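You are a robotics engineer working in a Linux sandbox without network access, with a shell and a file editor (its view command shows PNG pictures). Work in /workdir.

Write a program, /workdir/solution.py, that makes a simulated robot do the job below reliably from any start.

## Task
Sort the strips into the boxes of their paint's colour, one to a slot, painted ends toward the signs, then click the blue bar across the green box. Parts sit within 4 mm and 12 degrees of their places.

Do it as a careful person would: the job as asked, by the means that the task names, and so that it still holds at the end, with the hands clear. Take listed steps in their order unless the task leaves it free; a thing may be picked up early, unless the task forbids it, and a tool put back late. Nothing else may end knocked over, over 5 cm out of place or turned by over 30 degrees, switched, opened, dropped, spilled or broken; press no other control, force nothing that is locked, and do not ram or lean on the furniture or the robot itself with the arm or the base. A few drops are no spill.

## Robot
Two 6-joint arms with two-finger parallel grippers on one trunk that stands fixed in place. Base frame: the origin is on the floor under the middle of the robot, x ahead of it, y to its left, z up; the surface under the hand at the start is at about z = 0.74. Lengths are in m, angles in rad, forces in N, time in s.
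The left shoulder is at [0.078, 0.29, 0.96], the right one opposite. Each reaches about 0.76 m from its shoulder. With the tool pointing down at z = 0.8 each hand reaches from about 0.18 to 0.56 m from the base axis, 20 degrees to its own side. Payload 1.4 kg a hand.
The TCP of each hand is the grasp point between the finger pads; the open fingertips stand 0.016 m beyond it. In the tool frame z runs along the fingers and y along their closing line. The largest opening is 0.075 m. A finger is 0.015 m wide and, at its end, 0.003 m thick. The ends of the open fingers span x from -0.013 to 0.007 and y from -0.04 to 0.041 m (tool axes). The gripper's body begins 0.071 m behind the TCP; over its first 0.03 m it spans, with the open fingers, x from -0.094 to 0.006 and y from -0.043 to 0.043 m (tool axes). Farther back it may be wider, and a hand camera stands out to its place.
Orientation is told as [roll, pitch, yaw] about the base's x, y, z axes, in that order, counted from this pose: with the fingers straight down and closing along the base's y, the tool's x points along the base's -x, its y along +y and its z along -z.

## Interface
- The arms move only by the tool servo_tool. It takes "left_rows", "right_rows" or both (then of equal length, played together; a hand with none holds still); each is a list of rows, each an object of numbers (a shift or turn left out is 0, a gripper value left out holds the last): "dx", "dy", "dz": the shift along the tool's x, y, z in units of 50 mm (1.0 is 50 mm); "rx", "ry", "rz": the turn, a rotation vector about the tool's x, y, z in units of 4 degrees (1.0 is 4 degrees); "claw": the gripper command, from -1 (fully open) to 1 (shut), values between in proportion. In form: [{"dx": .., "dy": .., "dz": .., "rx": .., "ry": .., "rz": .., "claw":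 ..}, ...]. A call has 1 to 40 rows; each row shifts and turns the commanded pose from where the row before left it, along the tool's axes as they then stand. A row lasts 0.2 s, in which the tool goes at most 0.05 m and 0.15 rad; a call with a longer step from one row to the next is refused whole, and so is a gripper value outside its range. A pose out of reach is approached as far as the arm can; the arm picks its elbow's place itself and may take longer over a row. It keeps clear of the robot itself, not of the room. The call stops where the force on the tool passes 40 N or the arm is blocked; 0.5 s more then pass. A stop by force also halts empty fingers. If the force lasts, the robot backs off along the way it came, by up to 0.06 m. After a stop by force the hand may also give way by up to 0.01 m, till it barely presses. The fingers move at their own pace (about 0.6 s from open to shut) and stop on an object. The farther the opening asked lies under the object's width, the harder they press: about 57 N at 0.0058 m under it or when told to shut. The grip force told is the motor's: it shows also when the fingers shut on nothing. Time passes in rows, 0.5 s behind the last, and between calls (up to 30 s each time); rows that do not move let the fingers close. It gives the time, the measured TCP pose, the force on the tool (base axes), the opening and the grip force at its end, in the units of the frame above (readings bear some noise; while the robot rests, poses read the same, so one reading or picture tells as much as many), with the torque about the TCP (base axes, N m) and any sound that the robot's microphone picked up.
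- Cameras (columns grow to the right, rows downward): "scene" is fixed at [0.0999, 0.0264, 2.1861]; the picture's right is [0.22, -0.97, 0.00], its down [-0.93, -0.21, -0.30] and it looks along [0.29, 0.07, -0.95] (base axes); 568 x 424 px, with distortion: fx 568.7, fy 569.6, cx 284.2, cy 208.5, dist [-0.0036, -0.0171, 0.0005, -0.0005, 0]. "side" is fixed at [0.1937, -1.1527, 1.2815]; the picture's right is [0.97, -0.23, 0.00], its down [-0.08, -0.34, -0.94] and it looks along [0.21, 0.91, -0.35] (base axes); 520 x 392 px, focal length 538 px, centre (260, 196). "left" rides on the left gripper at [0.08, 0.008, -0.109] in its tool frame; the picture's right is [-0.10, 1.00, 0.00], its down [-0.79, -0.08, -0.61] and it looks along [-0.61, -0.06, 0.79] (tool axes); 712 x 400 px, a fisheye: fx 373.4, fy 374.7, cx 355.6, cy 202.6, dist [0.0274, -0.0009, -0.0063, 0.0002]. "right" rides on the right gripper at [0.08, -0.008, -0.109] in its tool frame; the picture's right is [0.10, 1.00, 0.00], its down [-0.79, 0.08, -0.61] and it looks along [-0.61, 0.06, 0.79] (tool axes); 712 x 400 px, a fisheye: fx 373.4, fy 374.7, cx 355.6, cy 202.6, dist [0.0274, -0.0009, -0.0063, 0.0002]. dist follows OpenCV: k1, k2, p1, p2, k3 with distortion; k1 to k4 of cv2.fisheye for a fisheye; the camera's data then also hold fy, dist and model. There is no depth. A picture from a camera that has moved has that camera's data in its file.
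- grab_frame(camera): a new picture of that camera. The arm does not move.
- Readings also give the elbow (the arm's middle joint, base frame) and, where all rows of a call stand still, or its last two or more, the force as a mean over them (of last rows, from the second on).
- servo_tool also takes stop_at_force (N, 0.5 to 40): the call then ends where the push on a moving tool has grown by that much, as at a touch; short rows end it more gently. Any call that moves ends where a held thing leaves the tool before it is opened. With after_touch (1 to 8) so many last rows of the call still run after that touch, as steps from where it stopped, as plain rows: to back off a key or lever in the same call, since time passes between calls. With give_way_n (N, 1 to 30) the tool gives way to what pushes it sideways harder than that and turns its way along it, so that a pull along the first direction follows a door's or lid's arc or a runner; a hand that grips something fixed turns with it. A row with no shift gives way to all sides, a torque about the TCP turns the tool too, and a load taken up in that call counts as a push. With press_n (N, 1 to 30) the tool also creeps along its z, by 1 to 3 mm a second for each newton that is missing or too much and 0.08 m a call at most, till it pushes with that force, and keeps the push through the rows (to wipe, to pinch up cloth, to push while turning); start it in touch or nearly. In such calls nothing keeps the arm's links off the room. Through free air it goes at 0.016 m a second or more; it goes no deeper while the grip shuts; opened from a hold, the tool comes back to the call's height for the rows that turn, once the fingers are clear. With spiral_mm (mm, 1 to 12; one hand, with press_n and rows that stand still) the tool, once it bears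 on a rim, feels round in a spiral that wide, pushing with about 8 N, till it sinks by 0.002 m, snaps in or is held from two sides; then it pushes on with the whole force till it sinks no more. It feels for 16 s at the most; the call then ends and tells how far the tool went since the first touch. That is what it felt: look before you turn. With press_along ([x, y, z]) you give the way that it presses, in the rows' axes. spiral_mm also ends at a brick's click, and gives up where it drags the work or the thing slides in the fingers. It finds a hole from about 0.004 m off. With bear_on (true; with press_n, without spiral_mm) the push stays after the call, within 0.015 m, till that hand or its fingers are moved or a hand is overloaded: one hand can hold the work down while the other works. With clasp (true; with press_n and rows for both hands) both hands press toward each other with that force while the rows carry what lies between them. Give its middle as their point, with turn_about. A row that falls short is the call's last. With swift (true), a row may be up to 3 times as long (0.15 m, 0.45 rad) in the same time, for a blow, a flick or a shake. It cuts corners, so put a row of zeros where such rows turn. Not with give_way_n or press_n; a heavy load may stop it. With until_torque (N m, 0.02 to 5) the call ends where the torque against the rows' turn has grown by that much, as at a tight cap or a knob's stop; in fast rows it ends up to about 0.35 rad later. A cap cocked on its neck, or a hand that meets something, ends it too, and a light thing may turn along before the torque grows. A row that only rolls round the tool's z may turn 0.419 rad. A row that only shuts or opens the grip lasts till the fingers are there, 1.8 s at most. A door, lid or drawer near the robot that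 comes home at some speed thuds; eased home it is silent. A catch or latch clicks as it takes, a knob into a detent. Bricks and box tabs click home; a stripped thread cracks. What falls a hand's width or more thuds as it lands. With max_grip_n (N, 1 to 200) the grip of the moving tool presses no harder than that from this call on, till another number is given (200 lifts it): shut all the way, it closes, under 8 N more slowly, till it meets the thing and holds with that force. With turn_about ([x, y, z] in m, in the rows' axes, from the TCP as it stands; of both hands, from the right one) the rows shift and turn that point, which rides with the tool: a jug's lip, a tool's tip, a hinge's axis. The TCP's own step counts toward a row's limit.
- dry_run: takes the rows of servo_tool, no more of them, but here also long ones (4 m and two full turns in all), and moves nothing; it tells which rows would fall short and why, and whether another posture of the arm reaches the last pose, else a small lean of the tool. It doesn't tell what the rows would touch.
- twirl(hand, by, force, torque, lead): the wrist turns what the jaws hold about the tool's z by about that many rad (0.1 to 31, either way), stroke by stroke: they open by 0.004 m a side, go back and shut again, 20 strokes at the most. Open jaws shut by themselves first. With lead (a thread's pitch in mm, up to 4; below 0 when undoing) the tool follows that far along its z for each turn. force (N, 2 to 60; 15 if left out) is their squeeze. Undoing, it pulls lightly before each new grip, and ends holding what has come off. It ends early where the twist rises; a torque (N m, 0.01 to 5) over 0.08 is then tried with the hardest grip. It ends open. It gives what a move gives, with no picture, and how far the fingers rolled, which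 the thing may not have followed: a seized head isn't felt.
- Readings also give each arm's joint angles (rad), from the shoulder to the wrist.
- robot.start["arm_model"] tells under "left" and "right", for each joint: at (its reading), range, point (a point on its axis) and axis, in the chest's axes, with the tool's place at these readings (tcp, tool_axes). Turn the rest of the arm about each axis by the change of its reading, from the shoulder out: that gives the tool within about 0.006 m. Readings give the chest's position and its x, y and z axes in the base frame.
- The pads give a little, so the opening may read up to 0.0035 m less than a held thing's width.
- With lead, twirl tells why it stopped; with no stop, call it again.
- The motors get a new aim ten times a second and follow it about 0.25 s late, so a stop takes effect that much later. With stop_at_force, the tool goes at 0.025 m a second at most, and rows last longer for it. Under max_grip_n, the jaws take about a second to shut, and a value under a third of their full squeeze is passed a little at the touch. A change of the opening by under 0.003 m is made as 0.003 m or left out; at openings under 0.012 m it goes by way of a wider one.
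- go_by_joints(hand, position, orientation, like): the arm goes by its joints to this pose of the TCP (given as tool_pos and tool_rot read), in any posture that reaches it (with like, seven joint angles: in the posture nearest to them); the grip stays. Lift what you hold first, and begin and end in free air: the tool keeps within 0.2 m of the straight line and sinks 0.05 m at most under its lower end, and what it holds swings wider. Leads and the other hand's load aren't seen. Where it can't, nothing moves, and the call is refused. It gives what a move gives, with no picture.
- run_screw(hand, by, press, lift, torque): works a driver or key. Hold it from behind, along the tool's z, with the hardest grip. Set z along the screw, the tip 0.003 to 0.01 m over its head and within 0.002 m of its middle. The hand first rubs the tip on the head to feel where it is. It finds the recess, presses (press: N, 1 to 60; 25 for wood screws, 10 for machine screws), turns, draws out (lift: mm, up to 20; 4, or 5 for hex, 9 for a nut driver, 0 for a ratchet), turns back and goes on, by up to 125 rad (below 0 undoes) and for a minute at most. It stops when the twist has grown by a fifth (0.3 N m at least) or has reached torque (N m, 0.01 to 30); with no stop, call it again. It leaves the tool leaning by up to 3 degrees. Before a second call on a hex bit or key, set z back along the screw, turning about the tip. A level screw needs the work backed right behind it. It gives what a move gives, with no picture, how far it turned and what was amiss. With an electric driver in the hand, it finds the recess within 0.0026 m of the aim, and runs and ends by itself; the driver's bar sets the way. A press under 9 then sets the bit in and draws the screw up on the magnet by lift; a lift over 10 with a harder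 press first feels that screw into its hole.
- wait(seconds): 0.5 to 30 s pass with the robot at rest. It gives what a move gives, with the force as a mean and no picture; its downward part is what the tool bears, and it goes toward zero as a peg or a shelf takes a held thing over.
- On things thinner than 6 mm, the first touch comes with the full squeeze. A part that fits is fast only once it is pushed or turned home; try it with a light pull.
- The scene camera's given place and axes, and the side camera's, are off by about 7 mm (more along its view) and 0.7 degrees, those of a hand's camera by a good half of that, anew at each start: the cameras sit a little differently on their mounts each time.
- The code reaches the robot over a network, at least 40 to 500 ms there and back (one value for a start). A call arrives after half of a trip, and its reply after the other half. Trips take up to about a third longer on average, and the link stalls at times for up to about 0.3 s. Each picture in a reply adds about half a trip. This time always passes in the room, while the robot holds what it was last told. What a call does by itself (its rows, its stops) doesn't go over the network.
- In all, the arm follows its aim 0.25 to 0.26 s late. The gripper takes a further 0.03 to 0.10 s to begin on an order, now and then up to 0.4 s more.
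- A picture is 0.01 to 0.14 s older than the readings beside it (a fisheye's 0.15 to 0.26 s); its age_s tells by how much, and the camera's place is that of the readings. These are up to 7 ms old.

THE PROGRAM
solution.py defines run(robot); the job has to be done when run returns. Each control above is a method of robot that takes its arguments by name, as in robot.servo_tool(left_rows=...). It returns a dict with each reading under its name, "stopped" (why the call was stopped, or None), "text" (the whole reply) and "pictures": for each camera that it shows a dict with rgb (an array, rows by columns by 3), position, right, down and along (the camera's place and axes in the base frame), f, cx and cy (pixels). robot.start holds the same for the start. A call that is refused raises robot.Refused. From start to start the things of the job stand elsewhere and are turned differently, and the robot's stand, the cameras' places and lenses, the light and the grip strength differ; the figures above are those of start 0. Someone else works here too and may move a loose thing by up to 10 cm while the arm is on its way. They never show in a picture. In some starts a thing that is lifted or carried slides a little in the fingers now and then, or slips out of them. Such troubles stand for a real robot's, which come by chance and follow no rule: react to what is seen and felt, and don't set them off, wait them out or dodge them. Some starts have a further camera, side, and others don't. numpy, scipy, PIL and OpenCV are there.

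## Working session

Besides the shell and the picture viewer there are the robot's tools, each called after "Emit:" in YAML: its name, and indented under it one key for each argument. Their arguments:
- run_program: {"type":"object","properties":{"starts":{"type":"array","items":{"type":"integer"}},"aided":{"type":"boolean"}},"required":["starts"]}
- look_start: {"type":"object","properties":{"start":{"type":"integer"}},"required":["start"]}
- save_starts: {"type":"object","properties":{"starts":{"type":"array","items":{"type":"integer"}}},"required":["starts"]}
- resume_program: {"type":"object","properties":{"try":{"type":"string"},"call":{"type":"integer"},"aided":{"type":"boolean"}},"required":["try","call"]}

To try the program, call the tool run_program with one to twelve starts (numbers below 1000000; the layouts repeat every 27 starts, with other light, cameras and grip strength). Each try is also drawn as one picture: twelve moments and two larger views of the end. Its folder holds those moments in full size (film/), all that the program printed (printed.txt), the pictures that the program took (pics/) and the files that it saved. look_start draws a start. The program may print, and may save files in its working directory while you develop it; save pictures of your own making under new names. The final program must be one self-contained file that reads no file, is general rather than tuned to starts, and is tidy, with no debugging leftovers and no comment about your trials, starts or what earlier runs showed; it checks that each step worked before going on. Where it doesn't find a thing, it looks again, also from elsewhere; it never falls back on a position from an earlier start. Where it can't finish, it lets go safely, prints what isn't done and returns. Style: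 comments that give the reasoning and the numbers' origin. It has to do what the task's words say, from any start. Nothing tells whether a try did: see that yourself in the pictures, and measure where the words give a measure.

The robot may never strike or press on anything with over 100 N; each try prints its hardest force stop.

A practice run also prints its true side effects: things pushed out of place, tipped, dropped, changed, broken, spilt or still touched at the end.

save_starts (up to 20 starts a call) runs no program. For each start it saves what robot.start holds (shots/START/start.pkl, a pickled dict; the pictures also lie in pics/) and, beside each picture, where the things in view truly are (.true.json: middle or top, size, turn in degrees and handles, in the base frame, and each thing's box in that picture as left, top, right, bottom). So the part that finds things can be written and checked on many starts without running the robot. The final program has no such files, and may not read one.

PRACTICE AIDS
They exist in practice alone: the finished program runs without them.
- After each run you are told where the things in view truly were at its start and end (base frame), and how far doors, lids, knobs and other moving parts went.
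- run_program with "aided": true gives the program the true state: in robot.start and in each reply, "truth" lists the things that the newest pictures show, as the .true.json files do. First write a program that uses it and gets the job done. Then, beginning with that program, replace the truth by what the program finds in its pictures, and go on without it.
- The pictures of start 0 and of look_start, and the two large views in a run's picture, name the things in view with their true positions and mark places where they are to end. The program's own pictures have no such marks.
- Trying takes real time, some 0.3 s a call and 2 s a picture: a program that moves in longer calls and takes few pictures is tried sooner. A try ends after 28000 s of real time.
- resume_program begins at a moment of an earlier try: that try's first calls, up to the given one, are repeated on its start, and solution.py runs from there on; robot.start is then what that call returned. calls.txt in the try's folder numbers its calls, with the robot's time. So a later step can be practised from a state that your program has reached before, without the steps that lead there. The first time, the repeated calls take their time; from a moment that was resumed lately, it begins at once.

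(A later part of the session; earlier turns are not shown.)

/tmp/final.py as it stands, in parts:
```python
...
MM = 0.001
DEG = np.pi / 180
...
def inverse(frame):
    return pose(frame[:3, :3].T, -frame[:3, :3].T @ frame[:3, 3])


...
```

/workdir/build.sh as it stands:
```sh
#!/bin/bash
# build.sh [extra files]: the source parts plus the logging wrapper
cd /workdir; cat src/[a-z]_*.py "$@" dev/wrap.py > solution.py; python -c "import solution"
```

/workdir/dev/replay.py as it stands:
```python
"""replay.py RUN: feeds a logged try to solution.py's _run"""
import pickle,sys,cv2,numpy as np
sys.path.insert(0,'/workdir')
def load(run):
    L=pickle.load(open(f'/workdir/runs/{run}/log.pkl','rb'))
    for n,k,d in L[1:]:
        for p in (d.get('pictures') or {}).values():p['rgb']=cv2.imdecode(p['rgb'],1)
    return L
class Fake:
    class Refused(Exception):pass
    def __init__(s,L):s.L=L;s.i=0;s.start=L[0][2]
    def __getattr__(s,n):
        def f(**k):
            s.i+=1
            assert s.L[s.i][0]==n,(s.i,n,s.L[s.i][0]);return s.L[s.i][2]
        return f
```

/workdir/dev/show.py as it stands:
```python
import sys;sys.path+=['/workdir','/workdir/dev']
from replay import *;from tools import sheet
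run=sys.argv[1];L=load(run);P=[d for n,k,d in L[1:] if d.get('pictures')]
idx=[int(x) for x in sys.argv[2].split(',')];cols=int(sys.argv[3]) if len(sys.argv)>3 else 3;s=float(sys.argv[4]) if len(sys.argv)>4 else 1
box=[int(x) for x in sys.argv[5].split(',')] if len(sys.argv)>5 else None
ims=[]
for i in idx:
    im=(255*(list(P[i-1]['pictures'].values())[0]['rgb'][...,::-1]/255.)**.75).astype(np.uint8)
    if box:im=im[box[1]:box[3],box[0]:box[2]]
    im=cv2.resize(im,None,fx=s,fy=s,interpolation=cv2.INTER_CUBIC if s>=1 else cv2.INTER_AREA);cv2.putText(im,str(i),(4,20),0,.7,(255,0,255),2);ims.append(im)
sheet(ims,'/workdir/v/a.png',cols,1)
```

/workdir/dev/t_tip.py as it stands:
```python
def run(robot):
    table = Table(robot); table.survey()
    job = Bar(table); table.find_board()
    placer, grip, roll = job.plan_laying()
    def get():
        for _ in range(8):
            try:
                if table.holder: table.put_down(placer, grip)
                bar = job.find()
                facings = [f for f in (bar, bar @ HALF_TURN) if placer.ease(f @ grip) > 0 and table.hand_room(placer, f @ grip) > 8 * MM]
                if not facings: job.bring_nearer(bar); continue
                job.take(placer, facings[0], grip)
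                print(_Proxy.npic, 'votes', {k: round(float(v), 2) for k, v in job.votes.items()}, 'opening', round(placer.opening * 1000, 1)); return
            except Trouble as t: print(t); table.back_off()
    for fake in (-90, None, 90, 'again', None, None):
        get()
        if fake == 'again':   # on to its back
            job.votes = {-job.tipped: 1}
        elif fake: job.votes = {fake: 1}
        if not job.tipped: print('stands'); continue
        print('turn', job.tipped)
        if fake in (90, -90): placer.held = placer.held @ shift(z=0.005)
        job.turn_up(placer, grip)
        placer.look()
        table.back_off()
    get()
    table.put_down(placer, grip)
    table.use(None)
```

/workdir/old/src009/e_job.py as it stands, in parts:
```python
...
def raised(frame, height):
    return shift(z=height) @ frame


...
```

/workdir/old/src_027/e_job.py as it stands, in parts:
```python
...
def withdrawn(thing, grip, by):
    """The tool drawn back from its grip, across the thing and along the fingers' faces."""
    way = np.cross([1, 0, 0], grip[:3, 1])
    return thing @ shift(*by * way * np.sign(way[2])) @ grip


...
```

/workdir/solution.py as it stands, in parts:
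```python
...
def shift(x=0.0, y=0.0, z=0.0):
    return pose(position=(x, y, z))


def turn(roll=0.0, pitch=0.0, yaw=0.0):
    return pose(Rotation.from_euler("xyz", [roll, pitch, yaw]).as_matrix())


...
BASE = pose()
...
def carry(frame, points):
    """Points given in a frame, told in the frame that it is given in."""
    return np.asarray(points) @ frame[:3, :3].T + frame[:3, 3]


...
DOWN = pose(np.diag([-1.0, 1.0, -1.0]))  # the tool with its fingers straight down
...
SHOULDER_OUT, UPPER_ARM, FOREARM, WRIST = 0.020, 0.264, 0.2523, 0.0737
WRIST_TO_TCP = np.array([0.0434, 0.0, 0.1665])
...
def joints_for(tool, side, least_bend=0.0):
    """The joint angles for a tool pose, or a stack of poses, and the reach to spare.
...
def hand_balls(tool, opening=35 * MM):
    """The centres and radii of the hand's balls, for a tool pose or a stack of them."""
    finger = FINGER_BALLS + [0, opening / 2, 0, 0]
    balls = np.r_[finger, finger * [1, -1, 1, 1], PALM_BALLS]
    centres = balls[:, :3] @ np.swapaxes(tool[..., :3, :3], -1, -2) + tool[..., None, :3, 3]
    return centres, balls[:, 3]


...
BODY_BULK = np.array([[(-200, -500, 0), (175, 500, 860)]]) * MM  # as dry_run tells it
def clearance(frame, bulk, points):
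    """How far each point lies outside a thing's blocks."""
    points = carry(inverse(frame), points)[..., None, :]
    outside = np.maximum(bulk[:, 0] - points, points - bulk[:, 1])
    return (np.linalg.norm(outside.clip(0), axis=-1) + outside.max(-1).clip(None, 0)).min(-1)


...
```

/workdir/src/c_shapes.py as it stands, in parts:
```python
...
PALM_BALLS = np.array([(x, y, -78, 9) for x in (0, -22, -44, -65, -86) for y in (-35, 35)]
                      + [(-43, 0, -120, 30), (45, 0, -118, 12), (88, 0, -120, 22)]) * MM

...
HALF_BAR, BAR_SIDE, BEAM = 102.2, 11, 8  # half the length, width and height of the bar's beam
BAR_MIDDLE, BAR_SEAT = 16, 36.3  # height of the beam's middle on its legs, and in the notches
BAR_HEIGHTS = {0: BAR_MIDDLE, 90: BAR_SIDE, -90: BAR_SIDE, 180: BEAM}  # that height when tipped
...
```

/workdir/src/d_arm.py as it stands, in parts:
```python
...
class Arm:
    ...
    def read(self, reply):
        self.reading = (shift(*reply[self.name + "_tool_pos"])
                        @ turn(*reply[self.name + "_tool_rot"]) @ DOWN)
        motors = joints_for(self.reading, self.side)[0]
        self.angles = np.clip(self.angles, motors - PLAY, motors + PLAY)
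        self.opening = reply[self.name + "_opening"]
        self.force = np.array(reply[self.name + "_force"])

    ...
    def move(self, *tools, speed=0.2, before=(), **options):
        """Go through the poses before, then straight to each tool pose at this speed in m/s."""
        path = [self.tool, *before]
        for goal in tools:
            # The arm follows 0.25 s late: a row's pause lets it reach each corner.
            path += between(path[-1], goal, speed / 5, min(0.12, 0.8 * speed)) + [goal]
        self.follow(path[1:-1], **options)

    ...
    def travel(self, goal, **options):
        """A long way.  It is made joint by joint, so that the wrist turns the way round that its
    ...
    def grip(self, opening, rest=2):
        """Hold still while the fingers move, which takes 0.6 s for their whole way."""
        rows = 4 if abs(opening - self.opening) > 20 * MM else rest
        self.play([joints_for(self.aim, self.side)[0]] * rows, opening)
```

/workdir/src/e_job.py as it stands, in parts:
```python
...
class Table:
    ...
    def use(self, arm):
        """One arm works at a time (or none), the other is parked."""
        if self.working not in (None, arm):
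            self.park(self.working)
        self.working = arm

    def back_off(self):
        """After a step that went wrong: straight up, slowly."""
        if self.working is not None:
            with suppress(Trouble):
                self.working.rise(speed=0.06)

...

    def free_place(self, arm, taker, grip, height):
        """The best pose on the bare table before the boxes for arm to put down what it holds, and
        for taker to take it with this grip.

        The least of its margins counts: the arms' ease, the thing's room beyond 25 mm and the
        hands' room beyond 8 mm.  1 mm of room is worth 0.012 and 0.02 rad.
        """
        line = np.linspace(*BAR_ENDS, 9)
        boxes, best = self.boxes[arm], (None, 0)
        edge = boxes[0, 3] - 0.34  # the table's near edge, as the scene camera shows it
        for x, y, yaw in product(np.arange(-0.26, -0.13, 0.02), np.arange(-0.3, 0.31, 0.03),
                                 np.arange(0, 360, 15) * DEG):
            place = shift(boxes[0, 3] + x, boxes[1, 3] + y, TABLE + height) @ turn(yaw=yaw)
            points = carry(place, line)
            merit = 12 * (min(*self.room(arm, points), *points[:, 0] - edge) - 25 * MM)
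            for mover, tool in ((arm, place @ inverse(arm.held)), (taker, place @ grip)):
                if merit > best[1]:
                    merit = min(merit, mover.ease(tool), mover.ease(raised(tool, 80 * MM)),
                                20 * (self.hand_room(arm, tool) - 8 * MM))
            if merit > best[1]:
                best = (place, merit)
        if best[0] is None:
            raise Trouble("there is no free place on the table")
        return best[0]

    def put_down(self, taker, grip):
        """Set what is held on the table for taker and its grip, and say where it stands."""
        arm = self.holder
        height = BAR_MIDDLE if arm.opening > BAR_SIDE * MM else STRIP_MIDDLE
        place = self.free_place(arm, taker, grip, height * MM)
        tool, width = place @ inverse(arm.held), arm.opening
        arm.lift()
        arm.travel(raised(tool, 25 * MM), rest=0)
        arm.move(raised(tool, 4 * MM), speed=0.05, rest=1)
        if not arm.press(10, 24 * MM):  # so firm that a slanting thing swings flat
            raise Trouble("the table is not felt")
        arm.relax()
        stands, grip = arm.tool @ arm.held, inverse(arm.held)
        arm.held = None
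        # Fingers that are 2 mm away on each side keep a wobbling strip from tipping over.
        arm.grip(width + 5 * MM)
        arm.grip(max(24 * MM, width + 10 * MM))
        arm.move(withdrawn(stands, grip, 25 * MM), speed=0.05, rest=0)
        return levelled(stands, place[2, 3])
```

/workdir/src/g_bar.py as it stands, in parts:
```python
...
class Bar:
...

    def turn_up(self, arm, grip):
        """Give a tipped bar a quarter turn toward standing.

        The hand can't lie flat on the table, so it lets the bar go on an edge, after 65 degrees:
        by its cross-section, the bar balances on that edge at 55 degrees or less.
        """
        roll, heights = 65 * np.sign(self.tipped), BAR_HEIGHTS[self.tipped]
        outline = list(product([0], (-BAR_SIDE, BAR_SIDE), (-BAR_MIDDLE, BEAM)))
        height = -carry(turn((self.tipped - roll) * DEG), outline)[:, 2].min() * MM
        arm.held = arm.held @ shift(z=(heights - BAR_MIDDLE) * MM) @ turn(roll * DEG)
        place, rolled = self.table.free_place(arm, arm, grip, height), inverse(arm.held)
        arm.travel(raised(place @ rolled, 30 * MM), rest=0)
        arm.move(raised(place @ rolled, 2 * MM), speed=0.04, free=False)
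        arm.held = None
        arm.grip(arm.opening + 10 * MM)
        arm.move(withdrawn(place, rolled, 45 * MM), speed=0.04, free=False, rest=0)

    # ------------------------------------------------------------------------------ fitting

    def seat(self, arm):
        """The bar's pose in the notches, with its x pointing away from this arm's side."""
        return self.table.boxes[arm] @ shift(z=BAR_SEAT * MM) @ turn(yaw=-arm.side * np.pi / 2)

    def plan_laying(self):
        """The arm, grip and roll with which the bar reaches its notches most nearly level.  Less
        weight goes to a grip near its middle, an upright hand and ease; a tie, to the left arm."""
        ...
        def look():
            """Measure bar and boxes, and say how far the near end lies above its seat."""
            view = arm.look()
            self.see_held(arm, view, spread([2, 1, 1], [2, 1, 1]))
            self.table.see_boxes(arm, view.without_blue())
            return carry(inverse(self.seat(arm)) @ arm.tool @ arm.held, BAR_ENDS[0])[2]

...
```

```bash
cd /workdir; for d in runs/034_start297 runs/034_start311; do grep -nE 'STOP|free_place|turn_up' $d/notes.txt | cut -c1-400; done; python - <<'E'
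import pickle,numpy as np
np.set_printoptions(precision=3,suppress=True,linewidth=200)
for d in ('runs/034_start297','runs/034_start311'):
    L=pickle.load(open(d+'/log.pkl','rb'))
    for n,k,r in L[-3:]:
        print(n, len(k.get('left_rows',[])), r.get('text','')[:1200])
        print('---')
E
```

```text
97:[23 109] < free_place [304.77  25.62 756.  ] -90.0
151:[27 151] > turn_up left [-40.99   0.    11.4 ]
152:[27 151] < free_place [364.77 -34.38 759.15] -90.0
153:[27 156] STOP None ["left hand out of reach, approached as far as the arm can: row 20 (row 20: the arm would meet the robot's body; short by 0.009 m and 0.0 rad)"]
160:    job.turn_up(placer, grip)
164:  File "solution.py", line 1746, in turn_up
98:[23 116] < free_place [ 323.88 -182.21  756.  ] -90.0
138:[26 158] > turn_up left [-45.17   0.    10.64]
139:[26 158] < free_place [ 323.88 -242.21  759.15] -105.0
140:[26 162] STOP None ["left hand out of reach, approached as far as the arm can: row 18 (row 18: the arm would meet the robot's body; short by 0.013 m and 0.0 rad)"]
147:    job.turn_up(placer, grip)
151:  File "solution.py", line 1746, in turn_up
servo_tool 2 time: 149.8
left_tool_pos: [0.3041, 0.0401, 0.7923]
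left_tool_rot: [0.054, -0.463, -1.639]
left_force: [-0.2, -0.7, -3.0]
left_moment: [-0.01, -0.02, -0.01]
left_opening: 0.0211
left_grasp_force: 55.5
left_joint angles: [0.757, 0.386, 0.0, 2.187, 0.22, 1.257, -0.813]
left_elbow: [0.147, 0.2181, 1.2049]
right_tool_pos: [0.2402, -0.4613, 0.9809]
right_tool_rot: [-0.015, 0.023, 0.023]
right_force: [-0.9, 0.0, 0.5]
right_moment: [-0.03, 0.0, 0.0]
right_opening: 0.075
right_grasp_force: 0.1
right_joint angles: [-0.606, 0.021, 0.0, 1.805, 1.325, 1.597, -0.628]
right_elbow: [0.0809, -0.3148, 1.224]
left joints allow a turn about the tool's z of: [1.222, -2.967]
chest position: [0.0001, -0.0, 0.9602]
chest axes: [[1.0, 0.0, 0.0], [0.0, 1.0, 0.0], [0.0, 0.0, 1.0]]
---
servo_tool 2 time: 150.7
left_tool_pos: [0.3109, 0.0373, 0.8557]
left_tool_rot: [0.075, -0.476, -1.644]
left_force: [0.6, -0.5, -1.7]
left_moment: [0.0, -0.02, 0.01]
left_opening: 0.0211
left_grasp_force: 55.7
left_joint angles: [0.75, 0.243, 0.0, 2.082, 0.445, 1.255, -0.817]
left_elbow: [0.121, 0.2431, 1.2161]
right_tool_pos: [0.2402, -0.4613, 0.9809]
right_tool_rot: [-0.015, 0.023, 0.023]
right_force: [-0.2, -0.8, -1.0]
right_moment: [-0.05, -0.05, -0.02]
right_opening: 0.075
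right_grasp_force: 0.1
right_joint angles: [-0.606, 0.021, 0.0, 1.805, 1.325, 1.597, -0.628]
right_elbow: [0.0809, -0.3148, 1.224]
left joints allow a turn about the tool's z of: [1.222, -2.967]
chest position: [0.0001, -0.0, 0.9602]
chest axes: [[1.0, 0.0, 0.0], [0.0, 1.0, 0.0], [0.0, 0.0, 1.0]]
---
servo_tool 20 time: 155.9
left_tool_pos: [0.3411, -0.0122, 0.8096]
left_tool_rot: [1.189, -0.197, -1.979]
left_force: [-0.7, 0.5, 1.2]
left_moment: [0.04, 0.06, -0.02]
left_opening: 0.0211
left_grasp_force: 55.3
left_joint angles: [1.143, 0.712, 0.0, 2.478, -1.159, 2.173, -1.084]
left_elbow: [0.1398, 0.1249, 1.16]
left hand out of reach, approached as far as the arm can: row 20 (row 20: the arm would meet the robot's body; short by 0.009 m and 0.0 rad)
right_tool_pos: [0.2401, -0.4613, 0.9809]
right_tool_rot: [-0.015, 0.023, 0.023]
right_force: [0.0, -0.4, -0.4]
right_moment: [-0.03, -0.03, -0.03]
right_opening: 0.075
right_grasp_force: 0.0
right_joint angles: [-0.606, 0.021, 0.0, 1.805, 1.325, 1.597, -0.628]
right_elbow: [0.0809, -0.3148, 1.224]
left joints allow a turn about the tool's z of: [0.0, -2.793]
chest position: [0.0001, -0.0, 0.9602]
chest axes: [[1.0, 0.0, 0.0], [0.0, 1.0, 0.0], [0.0, 0.0, 1.0]]
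---
servo_tool 2 time: 156.5
left_tool_pos: [0.3327, -0.1299, 0.7849]
left_tool_rot: [-0.047, -0.635, -1.541]
left_force: [0.4, -0.4, -2.4]
left_moment: [0.03, 0.0, 0.02]
left_opening: 0.0211
left_grasp_force: 55.5
left_joint angles: [0.922, 0.805, 0.0, 1.567, 0.255, 1.178, -0.531]
left_elbow: [0.187, 0.1329, 1.1429]
right_tool_pos: [0.2529, -0.4595, 0.9785]
right_tool_rot: [0.012, -0.035, -0.012]
right_force: [0.1, 0.1, 0.0]
right_moment: [0.0, 0.0, -0.03]
right_opening: 0.075
right_grasp_force: 0.1
right_joint angles: [-0.611, 0.03, 0.0, 1.796, 1.293, 1.541, -0.6]
right_elbow: [0.0831, -0.3159, 1.2239]
left joints allow a turn about the tool's z of: [1.396, -2.618]
chest position: [-0.0001, -0.0001, 0.9601]
chest axes: [[1.0, 0.0, 0.0], [0.0, 1.0, 0.0], [0.0, 0.0, 1.0]]
---
servo_tool 2 time: 157.5
left_tool_pos: [0.3362, -0.1359, 0.8464]
left_tool_rot: [-0.026, -0.656, -1.56]
left_force: [-0.1, -0.5, -1.7]
left_moment: [0.01, 0.0, 0.04]
left_opening: 0.0211
left_grasp_force: 55.3
left_joint angles: [0.923, 0.703, 0.0, 1.484, 0.414, 1.176, -0.536]
left_elbow: [0.1749, 0.148, 1.1609]
right_tool_pos: [0.2529, -0.4595, 0.9785]
right_tool_rot: [0.012, -0.035, -0.012]
right_force: [-0.6, -0.2, -0.2]
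right_moment: [0.0, -0.04, -0.02]
right_opening: 0.075
right_grasp_force: 0.1
right_joint angles: [-0.611, 0.03, 0.0, 1.796, 1.293, 1.541, -0.6]
right_elbow: [0.0831, -0.3159, 1.2239]
left joints allow a turn about the tool's z of: [1.396, -2.618]
chest position: [-0.0001, -0.0001, 0.9601]
chest axes: [[1.0, 0.0, 0.0], [0.0, 1.0, 0.0], [0.0, 0.0, 1.0]]
---
servo_tool 18 time: 162.5
left_tool_pos: [0.3337, -0.1827, 0.7946]
left_tool_rot: [1.143, -0.22, -2.4]
left_force: [-1.8, 1.6, 1.3]
left_moment: [0.06, 0.05, 0.01]
left_opening: 0.0211
left_grasp_force: 55.1
left_joint angles: [1.203, 0.908, 0.0, 1.965, -0.871, 1.82, -1.216]
left_elbow: [0.1419, 0.087, 1.1231]
left hand out of reach, approached as far as the arm can: row 18 (row 18: the arm would meet the robot's body; short by 0.013 m and 0.0 rad)
right_tool_pos: [0.2529, -0.4596, 0.9785]
right_tool_rot: [0.012, -0.035, -0.012]
right_force: [0.2, 0.5, 0.1]
right_moment: [0.0, 0.0, -0.02]
right_opening: 0.075
right_grasp_force: 0.0
right_joint angles: [-0.611, 0.03, 0.0, 1.796, 1.293, 1.541, -0.6]
right_elbow: [0.0831, -0.3159, 1.2239]
left joints allow a turn about the tool's z of: [0.0, -3.316]
chest position: [-0.0001, -0.0001, 0.9601]
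chest axes: [[1.0, 0.0, 0.0], [0.0, 1.0, 0.0], [0.0, 0.0, 1.0]]
---
```

```bash
cd /workdir; cat > /tmp/a.py <<'E'
import sys; sys.path.insert(0,'/workdir')
from solution import *
for p,r in (((0.3411,-0.0122,0.8096),(1.189,-0.197,-1.979)),((0.3337,-0.1827,0.7946),(1.143,-0.22,-2.4))):
    T=shift(*p)@turn(*r)@DOWN
    w=carry(T,-WRIST_TO_TCP); print('wrist',w, 'clear',clearance(BASE,BODY_BULK,w))
    c,ra=hand_balls(T); print((clearance(BASE,BODY_BULK,c)-ra).min())
    a=joints_for(T,1)[0]; print(a)
    pitch=a[1]+a[2]+a[3]-np.pi
    print('pitch joint', w+WRIST*np.array([np.sin(pitch)*np.cos(a[0]),np.sin(pitch)*np.sin(a[0]),np.cos(pitch)]))
E
python /tmp/a.py; python dev/show.py 034_start297 27 1 1 >/dev/null 2>&1; ls runs/034_start297 runs/034_start297/film
```

```text
wrist [0.1872 0.0212 0.8789] clear 0.02252616231632934
0.020659109291901463
[-1.1427  0.7144  2.2381 -0.9217  0.6039 -1.0847]
pitch joint [0.1598 0.0813 0.9116]
wrist [ 0.2113 -0.0894  0.8715] clear 0.03802922507690239
0.030149172625689953
[-1.2003  0.9071  1.726  -0.6314  0.2481 -1.2174]
pitch joint [ 0.187  -0.027   0.9023]
runs/034_start297:
calls.txt
film
film.png
fits.pkl
log.pkl
notes.txt
pics
printed.txt
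solution.py

runs/034_start297/film:
00_0s.png
01_13s.png
02_23s.png
03_41s.png
04_56s.png
05_69s.png
06_76s.png
07_92s.png
08_103s.png
09_123s.png
10_134s.png
11_156s.png
```

```bash
cd /workdir; python - <<'E'
import re
p='src/c_shapes.py'; s=open(p).read()
old="""                      + [(-43, 0, -120, 30), (45, 0, -118, 12), (88, 0, -120, 22)]) * MM"""
new="""                      + [(-43, 0, -120, 30), (-43, 0, -166, 36), (45, 0, -118, 12),
                         (88, 0, -120, 22)]) * MM"""
assert old in s; open(p,'w').write(s.replace(old,new))
E
./build.sh dev/t_tip.py
```

```text
(no output)
```

Emit:
run_program:
  starts: [297,311]
  aided: true

```text
start 297: the program ran to its end; ended at 157 s after 95 calls; force stops 0; side effects: keeper bar is still touched; picture: runs/035_start297/film.png
truly, at the start (base frame, m): yellow-tipped strip middle [0.5, 0.486, 0.766], turned -108.0 degrees; green-tipped strip middle [0.493, 0.465, 0.766], turned -108.0 degrees; green-tipped strip middle [0.486, 0.444, 0.766], turned 72.0 degrees; yellow-tipped strip middle [0.48, 0.423, 0.766], turned -108.0 degrees; green-tipped strip middle [0.473, 0.402, 0.766], turned -108.0 degrees; yellow-tipped strip middle [0.466, 0.381, 0.766], turned 72.0 degrees; yellow-tipped strip middle [0.459, 0.36, 0.766], turned -108.0 degrees; green-tipped strip middle [0.453, 0.339, 0.766], turned -108.0 degrees; green-tipped strip middle [0.389, -0.206, 0.766], turned -96.0 degrees; red-tipped strip middle [0.386, -0.227, 0.766], turned 84.0 degrees; green-tipped strip middle [0.384, -0.249, 0.766], turned -96.0 degrees; green-tipped strip middle [0.382, -0.271, 0.766], turned -96.0 degrees; red-tipped strip middle [0.38, -0.293, 0.766], turned -96.0 degrees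; red-tipped strip middle [0.378, -0.315, 0.766], turned -96.0 degrees; green-tipped strip middle [0.376, -0.337, 0.766], turned 84.0 degrees; red-tipped strip middle [0.374, -0.359, 0.766], turned -96.0 degrees
truly, at the end (base frame, m): yellow-tipped strip middle [0.5, 0.486, 0.766], turned -108.0 degrees; green-tipped strip middle [0.493, 0.465, 0.766], turned -108.0 degrees; green-tipped strip middle [0.486, 0.444, 0.766], turned 72.0 degrees; yellow-tipped strip middle [0.48, 0.423, 0.766], turned -108.0 degrees; green-tipped strip middle [0.473, 0.402, 0.766], turned -108.0 degrees; yellow-tipped strip middle [0.466, 0.381, 0.766], turned 72.0 degrees; yellow-tipped strip middle [0.459, 0.36, 0.766], turned -108.0 degrees; green-tipped strip middle [0.453, 0.339, 0.766], turned -108.0 degrees; green-tipped strip middle [0.389, -0.206, 0.766], turned -96.0 degrees; red-tipped strip middle [0.386, -0.227, 0.766], turned 84.0 degrees; green-tipped strip middle [0.384, -0.249, 0.766], turned -96.0 degrees; green-tipped strip middle [0.382, -0.271, 0.766], turned -96.0 degrees; red-tipped strip middle [0.38, -0.293, 0.766], turned -96.0 degrees; red-tipped strip middle [0.378, -0.315, 0.766], turned -96.0 degrees; green-tipped strip middle [0.376, -0.337, 0.766], turned 84.0 degrees; red-tipped strip middle [0.374, -0.359, 0.766], turned -96.0 degrees
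27 votes {0: 3.77, 90: 2.31, -90: 2.72, 180: 2.39} opening 21.0
turn -90

    r = f(s, *a, **k)
  File "solution.py", line 1748, in turn_up
    arm.move(raised(place @ rolled, 2 * MM), speed=0.04, free=False)
    ~~~~~~~~^^^^^^^^^^^^^^^^^^^^^^^^^^^^^^^^^^^^^^^^^^^^^^^^^^^^^^^^
  File "solution.py", line 901, in move
    self.follow(path[1:-1], **options)
    ~~~~~~~~~~~^^^^^^^^^^^^^^^^^^^^^^^
  File "solution.py", line 891, in follow
    self.play(aims + aims[-1:] * rest, opening)
    ~~~~~~~~~^^^^^^^^^^^^^^^^^^^^^^^^^^^^^^^^^^
  File "solution.py", line 877, in play
    raise Trouble(f"the {self.name} arm was stopped")
<run_path>.Trouble: the left arm was stopped

start 311: the program ran to its end; ended at 169 s after 98 calls; force stops 0; side effects: keeper bar is still touched; picture: runs/035_start311/film.png
truly, at the start (base frame, m): yellow-tipped strip middle [0.424, 0.45, 0.766], turned -57.0 degrees; green-tipped strip middle [0.436, 0.431, 0.766], turned -57.0 degrees; green-tipped strip middle [0.448, 0.413, 0.766], turned 123.0 degrees; yellow-tipped strip middle [0.46, 0.394, 0.766], turned -57.0 degrees; green-tipped strip middle [0.472, 0.376, 0.766], turned -57.0 degrees; yellow-tipped strip middle [0.483, 0.358, 0.766], turned 123.0 degrees; yellow-tipped strip middle [0.495, 0.339, 0.766], turned -57.0 degrees; green-tipped strip middle [0.507, 0.321, 0.766], turned -57.0 degrees; green-tipped strip middle [0.569, -0.243, 0.766], turned -80.0 degrees; red-tipped strip middle [0.573, -0.264, 0.766], turned 100.0 degrees; green-tipped strip middle [0.577, -0.286, 0.766], turned -80.0 degrees; green-tipped strip middle [0.581, -0.308, 0.766], turned -80.0 degrees; red-tipped strip middle [0.585, -0.329, 0.766], turned -80.0 degrees;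 red-tipped strip middle [0.589, -0.351, 0.766], turned -80.0 degrees; green-tipped strip middle [0.592, -0.373, 0.766], turned 100.0 degrees; red-tipped strip middle [0.596, -0.394, 0.766], turned -80.0 degrees
truly, at the end (base frame, m): yellow-tipped strip middle [0.424, 0.45, 0.766], turned -57.0 degrees; green-tipped strip middle [0.436, 0.431, 0.766], turned -57.0 degrees; green-tipped strip middle [0.448, 0.413, 0.766], turned 123.0 degrees; yellow-tipped strip middle [0.46, 0.394, 0.766], turned -57.0 degrees; green-tipped strip middle [0.472, 0.376, 0.766], turned -57.0 degrees; yellow-tipped strip middle [0.483, 0.358, 0.766], turned 123.0 degrees; yellow-tipped strip middle [0.495, 0.339, 0.766], turned -57.0 degrees; green-tipped strip middle [0.507, 0.321, 0.766], turned -57.0 degrees; green-tipped strip middle [0.569, -0.243, 0.766], turned -80.0 degrees; red-tipped strip middle [0.573, -0.264, 0.766], turned 100.0 degrees; green-tipped strip middle [0.577, -0.286, 0.766], turned -80.0 degrees; green-tipped strip middle [0.581, -0.308, 0.766], turned -80.0 degrees; red-tipped strip middle [0.585, -0.329, 0.766], turned -80.0 degrees; red-tipped strip middle [0.589, -0.351, 0.766], turned -80.0 degrees; green-tipped strip middle [0.592, -0.373, 0.766], turned 100.0 degrees; red-tipped strip middle [0.596, -0.394, 0.766], turned -80.0 degrees
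26 votes {0: 1.76, 90: 1.21, -90: 1.12, 180: 1.25} opening 21.1
turn -90

  File "solution.py", line 1751, in turn_up
    arm.move(withdrawn(place, rolled, 45 * MM), speed=0.04, free=False, rest=0)
    ~~~~~~~~^^^^^^^^^^^^^^^^^^^^^^^^^^^^^^^^^^^^^^^^^^^^^^^^^^^^^^^^^^^^^^^^^^^
  File "solution.py", line 901, in move
    self.follow(path[1:-1], **options)
    ~~~~~~~~~~~^^^^^^^^^^^^^^^^^^^^^^^
  File "solution.py", line 891, in follow
    self.play(aims + aims[-1:] * rest, opening)
    ~~~~~~~~~^^^^^^^^^^^^^^^^^^^^^^^^^^^^^^^^^^
  File "solution.py", line 877, in play
    raise Trouble(f"the {self.name} arm was stopped")
<run_path>.Trouble: the left arm was stopped
```

```bash
cd /workdir; for d in runs/035_start297 runs/035_start311; do grep -nE 'STOP|free_place|turn_up' $d/notes.txt | cut -c1-400; done; python - <<'E'
import pickle,numpy as np,sys
sys.path.insert(0,'/workdir')
from solution import *
for d in ('runs/035_start297','runs/035_start311'):
    L=pickle.load(open(d+'/log.pkl','rb'))
    r=L[-1][2]
    T=shift(*r['left_tool_pos'])@turn(*r['left_tool_rot'])@DOWN
    w=carry(T,-WRIST_TO_TCP); print(r['left_tool_pos'],r['left_tool_rot'],'wrist',w, 'clear',clearance(BASE,BODY_BULK,w), r['left_elbow'])
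    a=joints_for(T,1)[0]; print(a)
    pitch=a[1]+a[2]+a[3]-np.pi
    print('pitch joint', w+WRIST*np.array([np.sin(pitch)*np.cos(a[0]),np.sin(pitch)*np.sin(a[0]),np.cos(pitch)]))
E
```

```text
83:[22 109] < free_place [304.4   26.93 756.  ] -90.0
151:[27 151] > turn_up left [-40.99   0.    11.4 ]
152:[27 151] < free_place [ 304.4  -123.07  759.15] -135.0
153:[27 157] STOP None ["left hand out of reach, approached as far as the arm can: row 1 (row 1: the arm would meet the robot's body; short by 0.014 m and 0.017 rad)"]
160:    job.turn_up(placer, grip)
164:  File "solution.py", line 1748, in turn_up
98:[23 117] < free_place [ 323.98 -213.3   756.  ] -90.0
138:[26 159] > turn_up left [-45.17   0.    10.64]
139:[26 159] < free_place [ 323.98 -213.3   759.15] -120.0
140:[26 169] STOP None ["left hand out of reach, approached as far as the arm can: row 2 (row 2: the arm would meet the robot's body; short by 0.008 m and 0.0 rad)"]
147:    job.turn_up(placer, grip)
151:  File "solution.py", line 1751, in turn_up
[0.3076, -0.1005, 0.8107] [1.211, -0.157, -2.764] wrist [0.2188 0.0319 0.8754] clear 0.04644146981680208 [0.163, 0.126, 1.1511]
[-1.0359  0.7639  2.2182 -1.0484 -0.2023 -1.4794]
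pitch joint [0.1837 0.0912 0.9015]
[0.3436, -0.1544, 0.7583] [1.169, -0.255, -2.662] wrist [ 0.2502 -0.0302  0.8323] clear 0.07520532035748398 [0.1801, 0.09, 1.1031]
[-1.0483  1.0003  1.8568 -0.8943 -0.1385 -1.3518]
pitch joint [0.2162 0.0288 0.8604]
```

View /workdir/runs/035_start311/film.png

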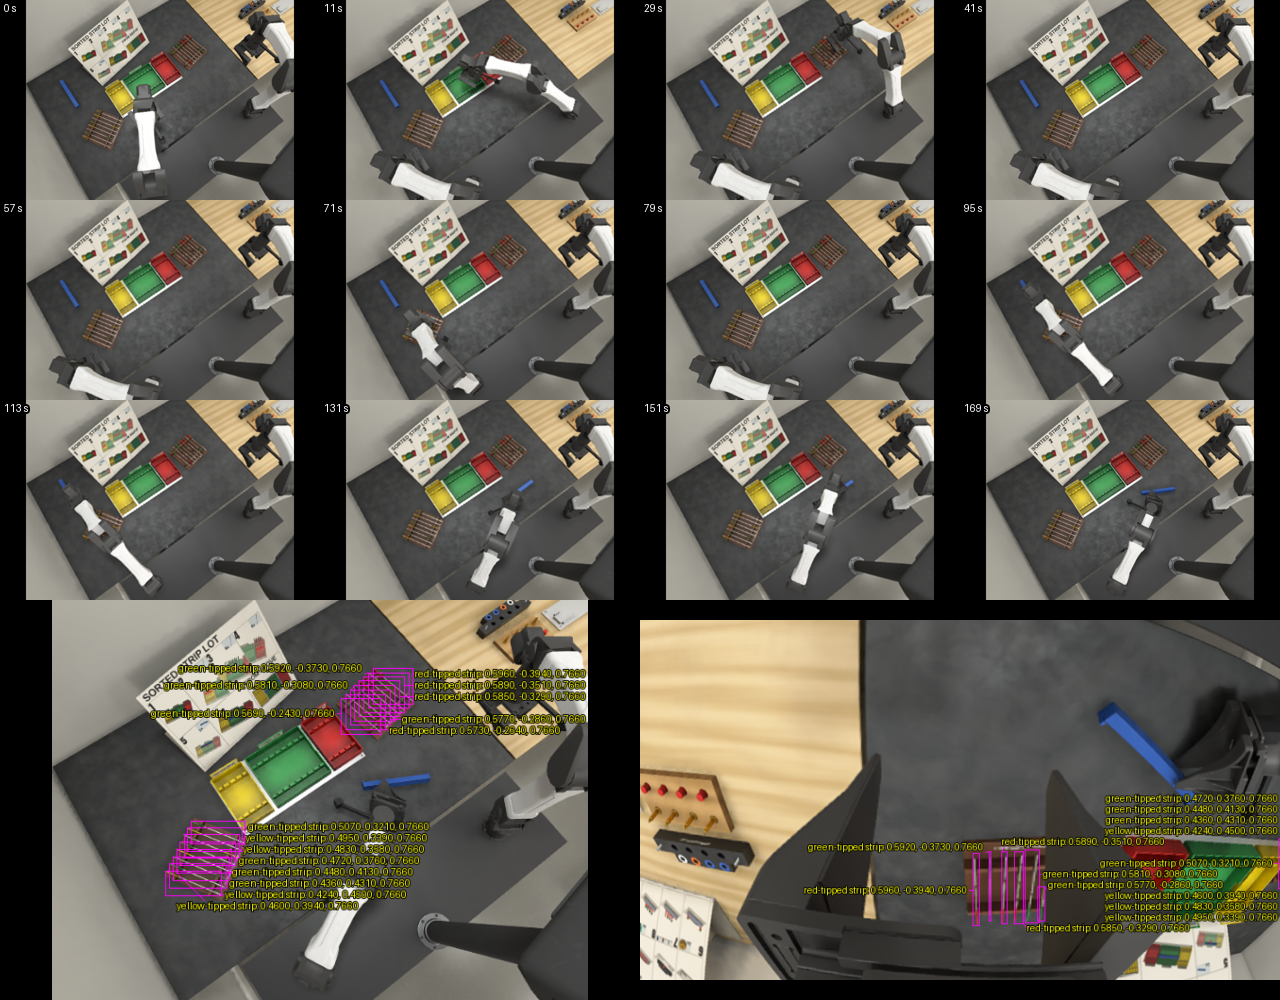

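```bash
cd /workdir; python - <<'E'
p='src/g_bar.py'; s=open(p).read()
a=s.index("    def turn_up(self, arm, grip):"); b=s.index("    # ------------------------------------------------------------------------------ fitting")
new='''    def turn_up(self, arm, grip):
        """Give a tipped bar a quarter turn; after three at most it stands.

        The wrist swings away from the robot's body.  The hand can't lie flat on the table, so it
        lets go after 65 degrees: by its cross-section, the bar balances on an edge at 55 or less.
        """
        roll, level = 65 * DEG * arm.side, BAR_HEIGHTS[self.tipped] - BAR_MIDDLE
        outline = list(product([0], (-BAR_SIDE, BAR_SIDE), (-BAR_MIDDLE, BEAM)))
        height = -carry(turn(self.tipped * DEG - roll), outline)[:, 2].min() * MM
        rolled = inverse(arm.held @ shift(z=level * MM) @ turn(roll))
        place = self.table.free_place(arm, rolled, arm, grip, height)
        arm.travel(raised(place @ rolled, 30 * MM), rest=0)
        arm.move(raised(place @ rolled, 2 * MM), speed=0.04, free=False)
        arm.held = None
        arm.grip(arm.opening + 10 * MM)
        arm.move(withdrawn(place, rolled, 45 * MM), speed=0.04, free=False, rest=0)

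'''
s=s[:a]+new+s[b:]; open(p,'w').write(s)
p='src/e_job.py'; s=open(p).read()
s=s.replace('''    def free_place(self, arm, taker, grip, height):
        """The best pose on the bare table before the boxes for arm to put down what it holds, and
        for taker to take it with this grip.
''','''    def free_place(self, arm, holding, taker, grip, height):
        """The best pose on the bare table before the boxes for arm to put down what it is holding
        with one grip, and for taker to take it with another.
''')
s=s.replace("((arm, place @ inverse(arm.held)), (taker, place @ grip))","((arm, place @ holding), (taker, place @ grip))")
old='''        place = self.free_place(arm, taker, grip, height * MM)
        tool, width = place @ inverse(arm.held), arm.opening
'''
new='''        holding, width = inverse(arm.held), arm.opening
        place = self.free_place(arm, holding, taker, grip, height * MM)
        tool = place @ holding
'''
assert old in s; s=s.replace(old,new)
old='''        stands, grip = arm.tool @ arm.held, inverse(arm.held)
        arm.held = None
'''
new='''        stands, arm.held = arm.tool @ arm.held, None
'''
assert old in s; s=s.replace(old,new)
s=s.replace("arm.move(withdrawn(stands, grip, 25 * MM), speed=0.05, rest=0)","arm.move(withdrawn(stands, holding, 25 * MM), speed=0.05, rest=0)")
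open(p,'w').write(s)
p='dev/t_tip.py'; s=open(p).read()
a=s.index("    for fake in")
s=s[:a]+'''    for k in range(4):
        get()
        print('turn', job.tipped)
        job.turn_up(placer, grip)
        placer.look()
        table.back_off()
    get()
    table.put_down(placer, grip)
    table.use(None)
'''
open(p,'w').write(s)
E
./build.sh dev/t_tip.py
```

```text
(no output)
```

Emit:
run_program:
  starts: [297,311]
  aided: true

```text
start 297: the program ran to its end; ended at 187 s after 112 calls; force stops 1, the hardest at 208 N; side effects: none; picture: runs/036_start297/film.png
truly, at the start (base frame, m): yellow-tipped strip middle [0.5, 0.486, 0.766], turned -108.0 degrees; green-tipped strip middle [0.493, 0.465, 0.766], turned -108.0 degrees; green-tipped strip middle [0.486, 0.444, 0.766], turned 72.0 degrees; yellow-tipped strip middle [0.48, 0.423, 0.766], turned -108.0 degrees; green-tipped strip middle [0.473, 0.402, 0.766], turned -108.0 degrees; yellow-tipped strip middle [0.466, 0.381, 0.766], turned 72.0 degrees; yellow-tipped strip middle [0.459, 0.36, 0.766], turned -108.0 degrees; green-tipped strip middle [0.453, 0.339, 0.766], turned -108.0 degrees; green-tipped strip middle [0.389, -0.206, 0.766], turned -96.0 degrees; red-tipped strip middle [0.386, -0.227, 0.766], turned 84.0 degrees; green-tipped strip middle [0.384, -0.249, 0.766], turned -96.0 degrees; green-tipped strip middle [0.382, -0.271, 0.766], turned -96.0 degrees; red-tipped strip middle [0.38, -0.293, 0.766], turned -96.0 degrees; red-tipped strip middle [0.378, -0.315, 0.766], turned -96.0 degrees; green-tipped strip middle [0.376, -0.337, 0.766], turned 84.0 degrees; red-tipped strip middle [0.374, -0.359, 0.766], turned -96.0 degrees
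truly, at the end (base frame, m): yellow-tipped strip middle [0.5, 0.486, 0.766], turned -108.0 degrees; green-tipped strip middle [0.493, 0.465, 0.766], turned -108.0 degrees; green-tipped strip middle [0.486, 0.444, 0.766], turned 72.0 degrees; yellow-tipped strip middle [0.48, 0.423, 0.766], turned -108.0 degrees; green-tipped strip middle [0.473, 0.402, 0.766], turned -108.0 degrees; yellow-tipped strip middle [0.466, 0.381, 0.766], turned 72.0 degrees; yellow-tipped strip middle [0.459, 0.36, 0.766], turned -108.0 degrees; green-tipped strip middle [0.453, 0.339, 0.766], turned -108.0 degrees; green-tipped strip middle [0.389, -0.206, 0.766], turned -96.0 degrees; red-tipped strip middle [0.386, -0.227, 0.766], turned 84.0 degrees; green-tipped strip middle [0.384, -0.249, 0.766], turned -96.0 degrees; green-tipped strip middle [0.382, -0.271, 0.766], turned -96.0 degrees; red-tipped strip middle [0.38, -0.293, 0.766], turned -96.0 degrees; red-tipped strip middle [0.378, -0.315, 0.766], turned -96.0 degrees; green-tipped strip middle [0.376, -0.337, 0.766], turned 84.0 degrees; red-tipped strip middle [0.374, -0.359, 0.766], turned -96.0 degrees
26 votes {0: 2.76, 90: 1.61, -90: 1.92, 180: 1.72} opening 21.1
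turn 0
32 votes {0: 2.84, 90: 2.07, -90: 3.28, 180: 2.3} opening 15.8
turn -90

  File "solution.py", line 1751, in turn_up
    arm.move(withdrawn(place, rolled, 45 * MM), speed=0.04, free=False, rest=0)
    ~~~~~~~~^^^^^^^^^^^^^^^^^^^^^^^^^^^^^^^^^^^^^^^^^^^^^^^^^^^^^^^^^^^^^^^^^^^
  File "solution.py", line 901, in move
    self.follow(path[1:-1], **options)
    ~~~~~~~~~~~^^^^^^^^^^^^^^^^^^^^^^^
  File "solution.py", line 891, in follow
    self.play(aims + aims[-1:] * rest, opening)
    ~~~~~~~~~^^^^^^^^^^^^^^^^^^^^^^^^^^^^^^^^^^
  File "solution.py", line 877, in play
    raise Trouble(f"the {self.name} arm was stopped")
<run_path>.Trouble: the left arm was stopped

start 311: the program ran to its end; ended at 278 s after 173 calls; force stops 0; side effects: keeper bar is still touched; picture: runs/036_start311/film.png
truly, at the start (base frame, m): yellow-tipped strip middle [0.424, 0.45, 0.766], turned -57.0 degrees; green-tipped strip middle [0.436, 0.431, 0.766], turned -57.0 degrees; green-tipped strip middle [0.448, 0.413, 0.766], turned 123.0 degrees; yellow-tipped strip middle [0.46, 0.394, 0.766], turned -57.0 degrees; green-tipped strip middle [0.472, 0.376, 0.766], turned -57.0 degrees; yellow-tipped strip middle [0.483, 0.358, 0.766], turned 123.0 degrees; yellow-tipped strip middle [0.495, 0.339, 0.766], turned -57.0 degrees; green-tipped strip middle [0.507, 0.321, 0.766], turned -57.0 degrees; green-tipped strip middle [0.569, -0.243, 0.766], turned -80.0 degrees; red-tipped strip middle [0.573, -0.264, 0.766], turned 100.0 degrees; green-tipped strip middle [0.577, -0.286, 0.766], turned -80.0 degrees; green-tipped strip middle [0.581, -0.308, 0.766], turned -80.0 degrees; red-tipped strip middle [0.585, -0.329, 0.766], turned -80.0 degrees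; red-tipped strip middle [0.589, -0.351, 0.766], turned -80.0 degrees; green-tipped strip middle [0.592, -0.373, 0.766], turned 100.0 degrees; red-tipped strip middle [0.596, -0.394, 0.766], turned -80.0 degrees
truly, at the end (base frame, m): yellow-tipped strip middle [0.424, 0.45, 0.766], turned -57.0 degrees; green-tipped strip middle [0.436, 0.431, 0.766], turned -57.0 degrees; green-tipped strip middle [0.448, 0.413, 0.766], turned 123.0 degrees; yellow-tipped strip middle [0.46, 0.394, 0.766], turned -57.0 degrees; green-tipped strip middle [0.472, 0.376, 0.766], turned -57.0 degrees; yellow-tipped strip middle [0.483, 0.358, 0.766], turned 123.0 degrees; yellow-tipped strip middle [0.495, 0.339, 0.766], turned -57.0 degrees; green-tipped strip middle [0.507, 0.321, 0.766], turned -57.0 degrees; green-tipped strip middle [0.569, -0.243, 0.766], turned -80.0 degrees; red-tipped strip middle [0.573, -0.264, 0.766], turned 100.0 degrees; green-tipped strip middle [0.577, -0.286, 0.766], turned -80.0 degrees; green-tipped strip middle [0.581, -0.308, 0.766], turned -80.0 degrees; red-tipped strip middle [0.585, -0.329, 0.766], turned -80.0 degrees; red-tipped strip middle [0.589, -0.351, 0.766], turned -80.0 degrees; green-tipped strip middle [0.592, -0.373, 0.766], turned 100.0 degrees; red-tipped strip middle [0.596, -0.394, 0.766], turned -80.0 degrees
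it is not where it was
32 votes {0: 4.28, 90: 2.77, -90: 2.92, 180: 3.14} opening 21.1
turn 0
45 votes {0: 1.95, 90: 1.48, -90: 2.02, 180: 1.73} opening 15.8
turn -90
line 1970, in run
    p = _Proxy(robot); _run(p); p.grab_frame(camera='scene')
                       ~~~~^^^
  File "solution.py", line 1885, in run
    job.turn_up(placer, grip)
    ~~~~~~~~~~~^^^^^^^^^^^^^^
  File "solution.py", line 1952, in w
    r = f(s, *a, **k)
  File "solution.py", line 1746, in turn_up
    place = self.table.free_place(arm, rolled, arm, grip, height)
  File "solution.py", line 1952, in w
    r = f(s, *a, **k)
  File "solution.py", line 1231, in free_place
    raise Trouble("there is no free place on the table")
<run_path>.Trouble: there is no free place on the table
```

```bash
cd /workdir; for d in runs/036_start297 runs/036_start311; do grep -nE 'STOP|free_place|turn_up|TROUBLE|SOUND' $d/notes.txt | cut -c1-300; done; python - <<'E'
import pickle,numpy as np,sys
sys.path.insert(0,'/workdir')
from solution import *
for d in ('runs/036_start297',):
    L=pickle.load(open(d+'/log.pkl','rb'))
    for n,k,r in L[-5:]:
        T=shift(*r['left_tool_pos'])@turn(*r['left_tool_rot'])@DOWN
        w=carry(T,-WRIST_TO_TCP); print(n,len(k.get('left_rows',[])),r['time'],r['left_tool_pos'],r['left_tool_rot'],'wrist',w, r['left_force'],r['left_moment'],r['left_opening'], r['stopped'])
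        a=joints_for(T,1)[0]; print('   ',a)
    print(L[-1][2]['text'])
E
```

```text
83:[22 105] < free_place [304.43  26.42 756.  ] -90.0
137:[26 144] > turn_up left [-40.99   0.    11.4 ]
138:[26 144] < free_place [264.43 -33.58 756.73] -75.0
205:[32 178] > turn_up left [-40.99   0.    11.4 ]
206:[32 178] < free_place [264.43 -33.58 751.9 ] -75.0
207:[32 187] STOP stopped in row 6 (left hand): the force on the tool passed its limit at 208 N (the readings are from after the stop); the commanded pose is now the measured one []
208:[32 187] TROUBLE play the left arm was stopped
214:    job.turn_up(placer, grip)
218:  File "solution.py", line 1751, in turn_up
112:[24 118] < free_place [ 323.34 -214.14  756.  ] -90.0
138:[26 153] TROUBLE see_lying it is not where it was
219:[32 196] > turn_up left [-45.17   0.    10.64]
220:[32 196] < free_place [ 303.34 -274.14  756.73] -60.0
318:[41 240] < free_place [ 343.24 -241.27  756.  ] -60.0
372:[45 278] > turn_up left [-45.17   0.    10.64]
373:[45 278] TROUBLE free_place there is no free place on the table
379:    job.turn_up(placer, grip)
383:  File "solution.py", line 1746, in turn_up
384:    place = self.table.free_place(arm, rolled, arm, grip, height)
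387:  File "solution.py", line 1231, in free_place
servo_tool 2 177.7 [0.2628, -0.0214, 0.8578] [0.037, -0.478, -1.436] wrist [0.2516 0.0154 1.0255] [0.9, 0.0, -1.5] [-0.04, 0.02, 0.0] 0.0158 None
    [-0.9782  0.2702  1.8079  0.6135 -0.1708 -0.4096]
servo_tool 16 182.1 [0.2676, -0.0014, 0.7865] [-1.14, -0.217, -0.991] wrist [0.4092 0.0586 0.8637] [-2.3, 1.4, 1.2] [0.09, 0.05, -0.06] 0.0158 None
    [-0.605   1.1299  1.0614  1.5158 -1.0667 -0.8652]
servo_tool 6 183.9 [0.2721, -0.0049, 0.7584] [-1.135, -0.235, -0.995] wrist [0.4128 0.0556 0.8369] [-3.1, 0.1, 2.5] [0.07, -0.02, -0.02] 0.0158 None
    [-0.6059  1.2123  1.0101  1.4714 -1.0676 -0.8713]
servo_tool 2 185.0 [0.2717, -0.0053, 0.7596] [-1.14, -0.232, -0.986] wrist [0.4123 0.0563 0.8372] [3.2, -0.6, 2.8] [0.01, -0.13, -0.03] 0.0256 None
    [-0.6051  1.2076  1.0182  1.4649 -1.0742 -0.8624]
servo_tool 6 187.1 [0.313, 0.0098, 0.7534] [-0.976, -0.156, -1.103] wrist [0.4489 0.0467 0.8523] [-37.3, 7.5, 21.3] [-1.98, -5.62, -2.7] 0.0213 stopped in row 6 (left hand): the force on the tool passed its limit at 208 N (the readings are from after the stop); the commanded pose is now the measured one
    [-0.5774  1.3207  0.7023  1.6697 -0.8635 -0.8677]
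time: 187.1
left_tool_pos: [0.313, 0.0098, 0.7534]
left_tool_rot: [-0.976, -0.156, -1.103]
left_force: [-37.3, 7.5, 21.3]
left_moment: [-1.98, -5.62, -2.7]
left_opening: 0.0213
left_grasp_force: 0.1
left_joint angles: [0.578, 1.321, 0.0, 0.939, 1.429, 0.707, -0.866]
left_elbow: [0.291, 0.1491, 1.0252]
right_tool_pos: [0.2389, -0.4618, 0.9815]
right_tool_rot: [-0.012, 0.024, 0.024]
right_force: [-0.3, 0.1, -0.7]
right_moment: [0.05, 0.06, -0.02]
right_opening: 0.075
right_grasp_force: 0.0
right_joint angles: [-0.609, 0.021, 0.0, 1.803, 1.33, 1.595, -0.634]
right_elbow: [0.0809, -0.3148, 1.224]
left joints allow a turn about the tool's z of: [1.047, -3.142]
the left forearm leant on something, up to 5 N
chest position: [-0.0003, -0.0, 0.9602]
chest axes: [[1.0, -0.0002, 0.0006], [0.0002, 1.0, -0.0001], [-0.0006, 0.0001, 1.0]]
stops so far: 1, the hardest at 208 N
stopped in row 6 (left hand): the force on the tool passed its limit at 208 N (the readings are from after the stop); the commanded pose is now the measured one
```

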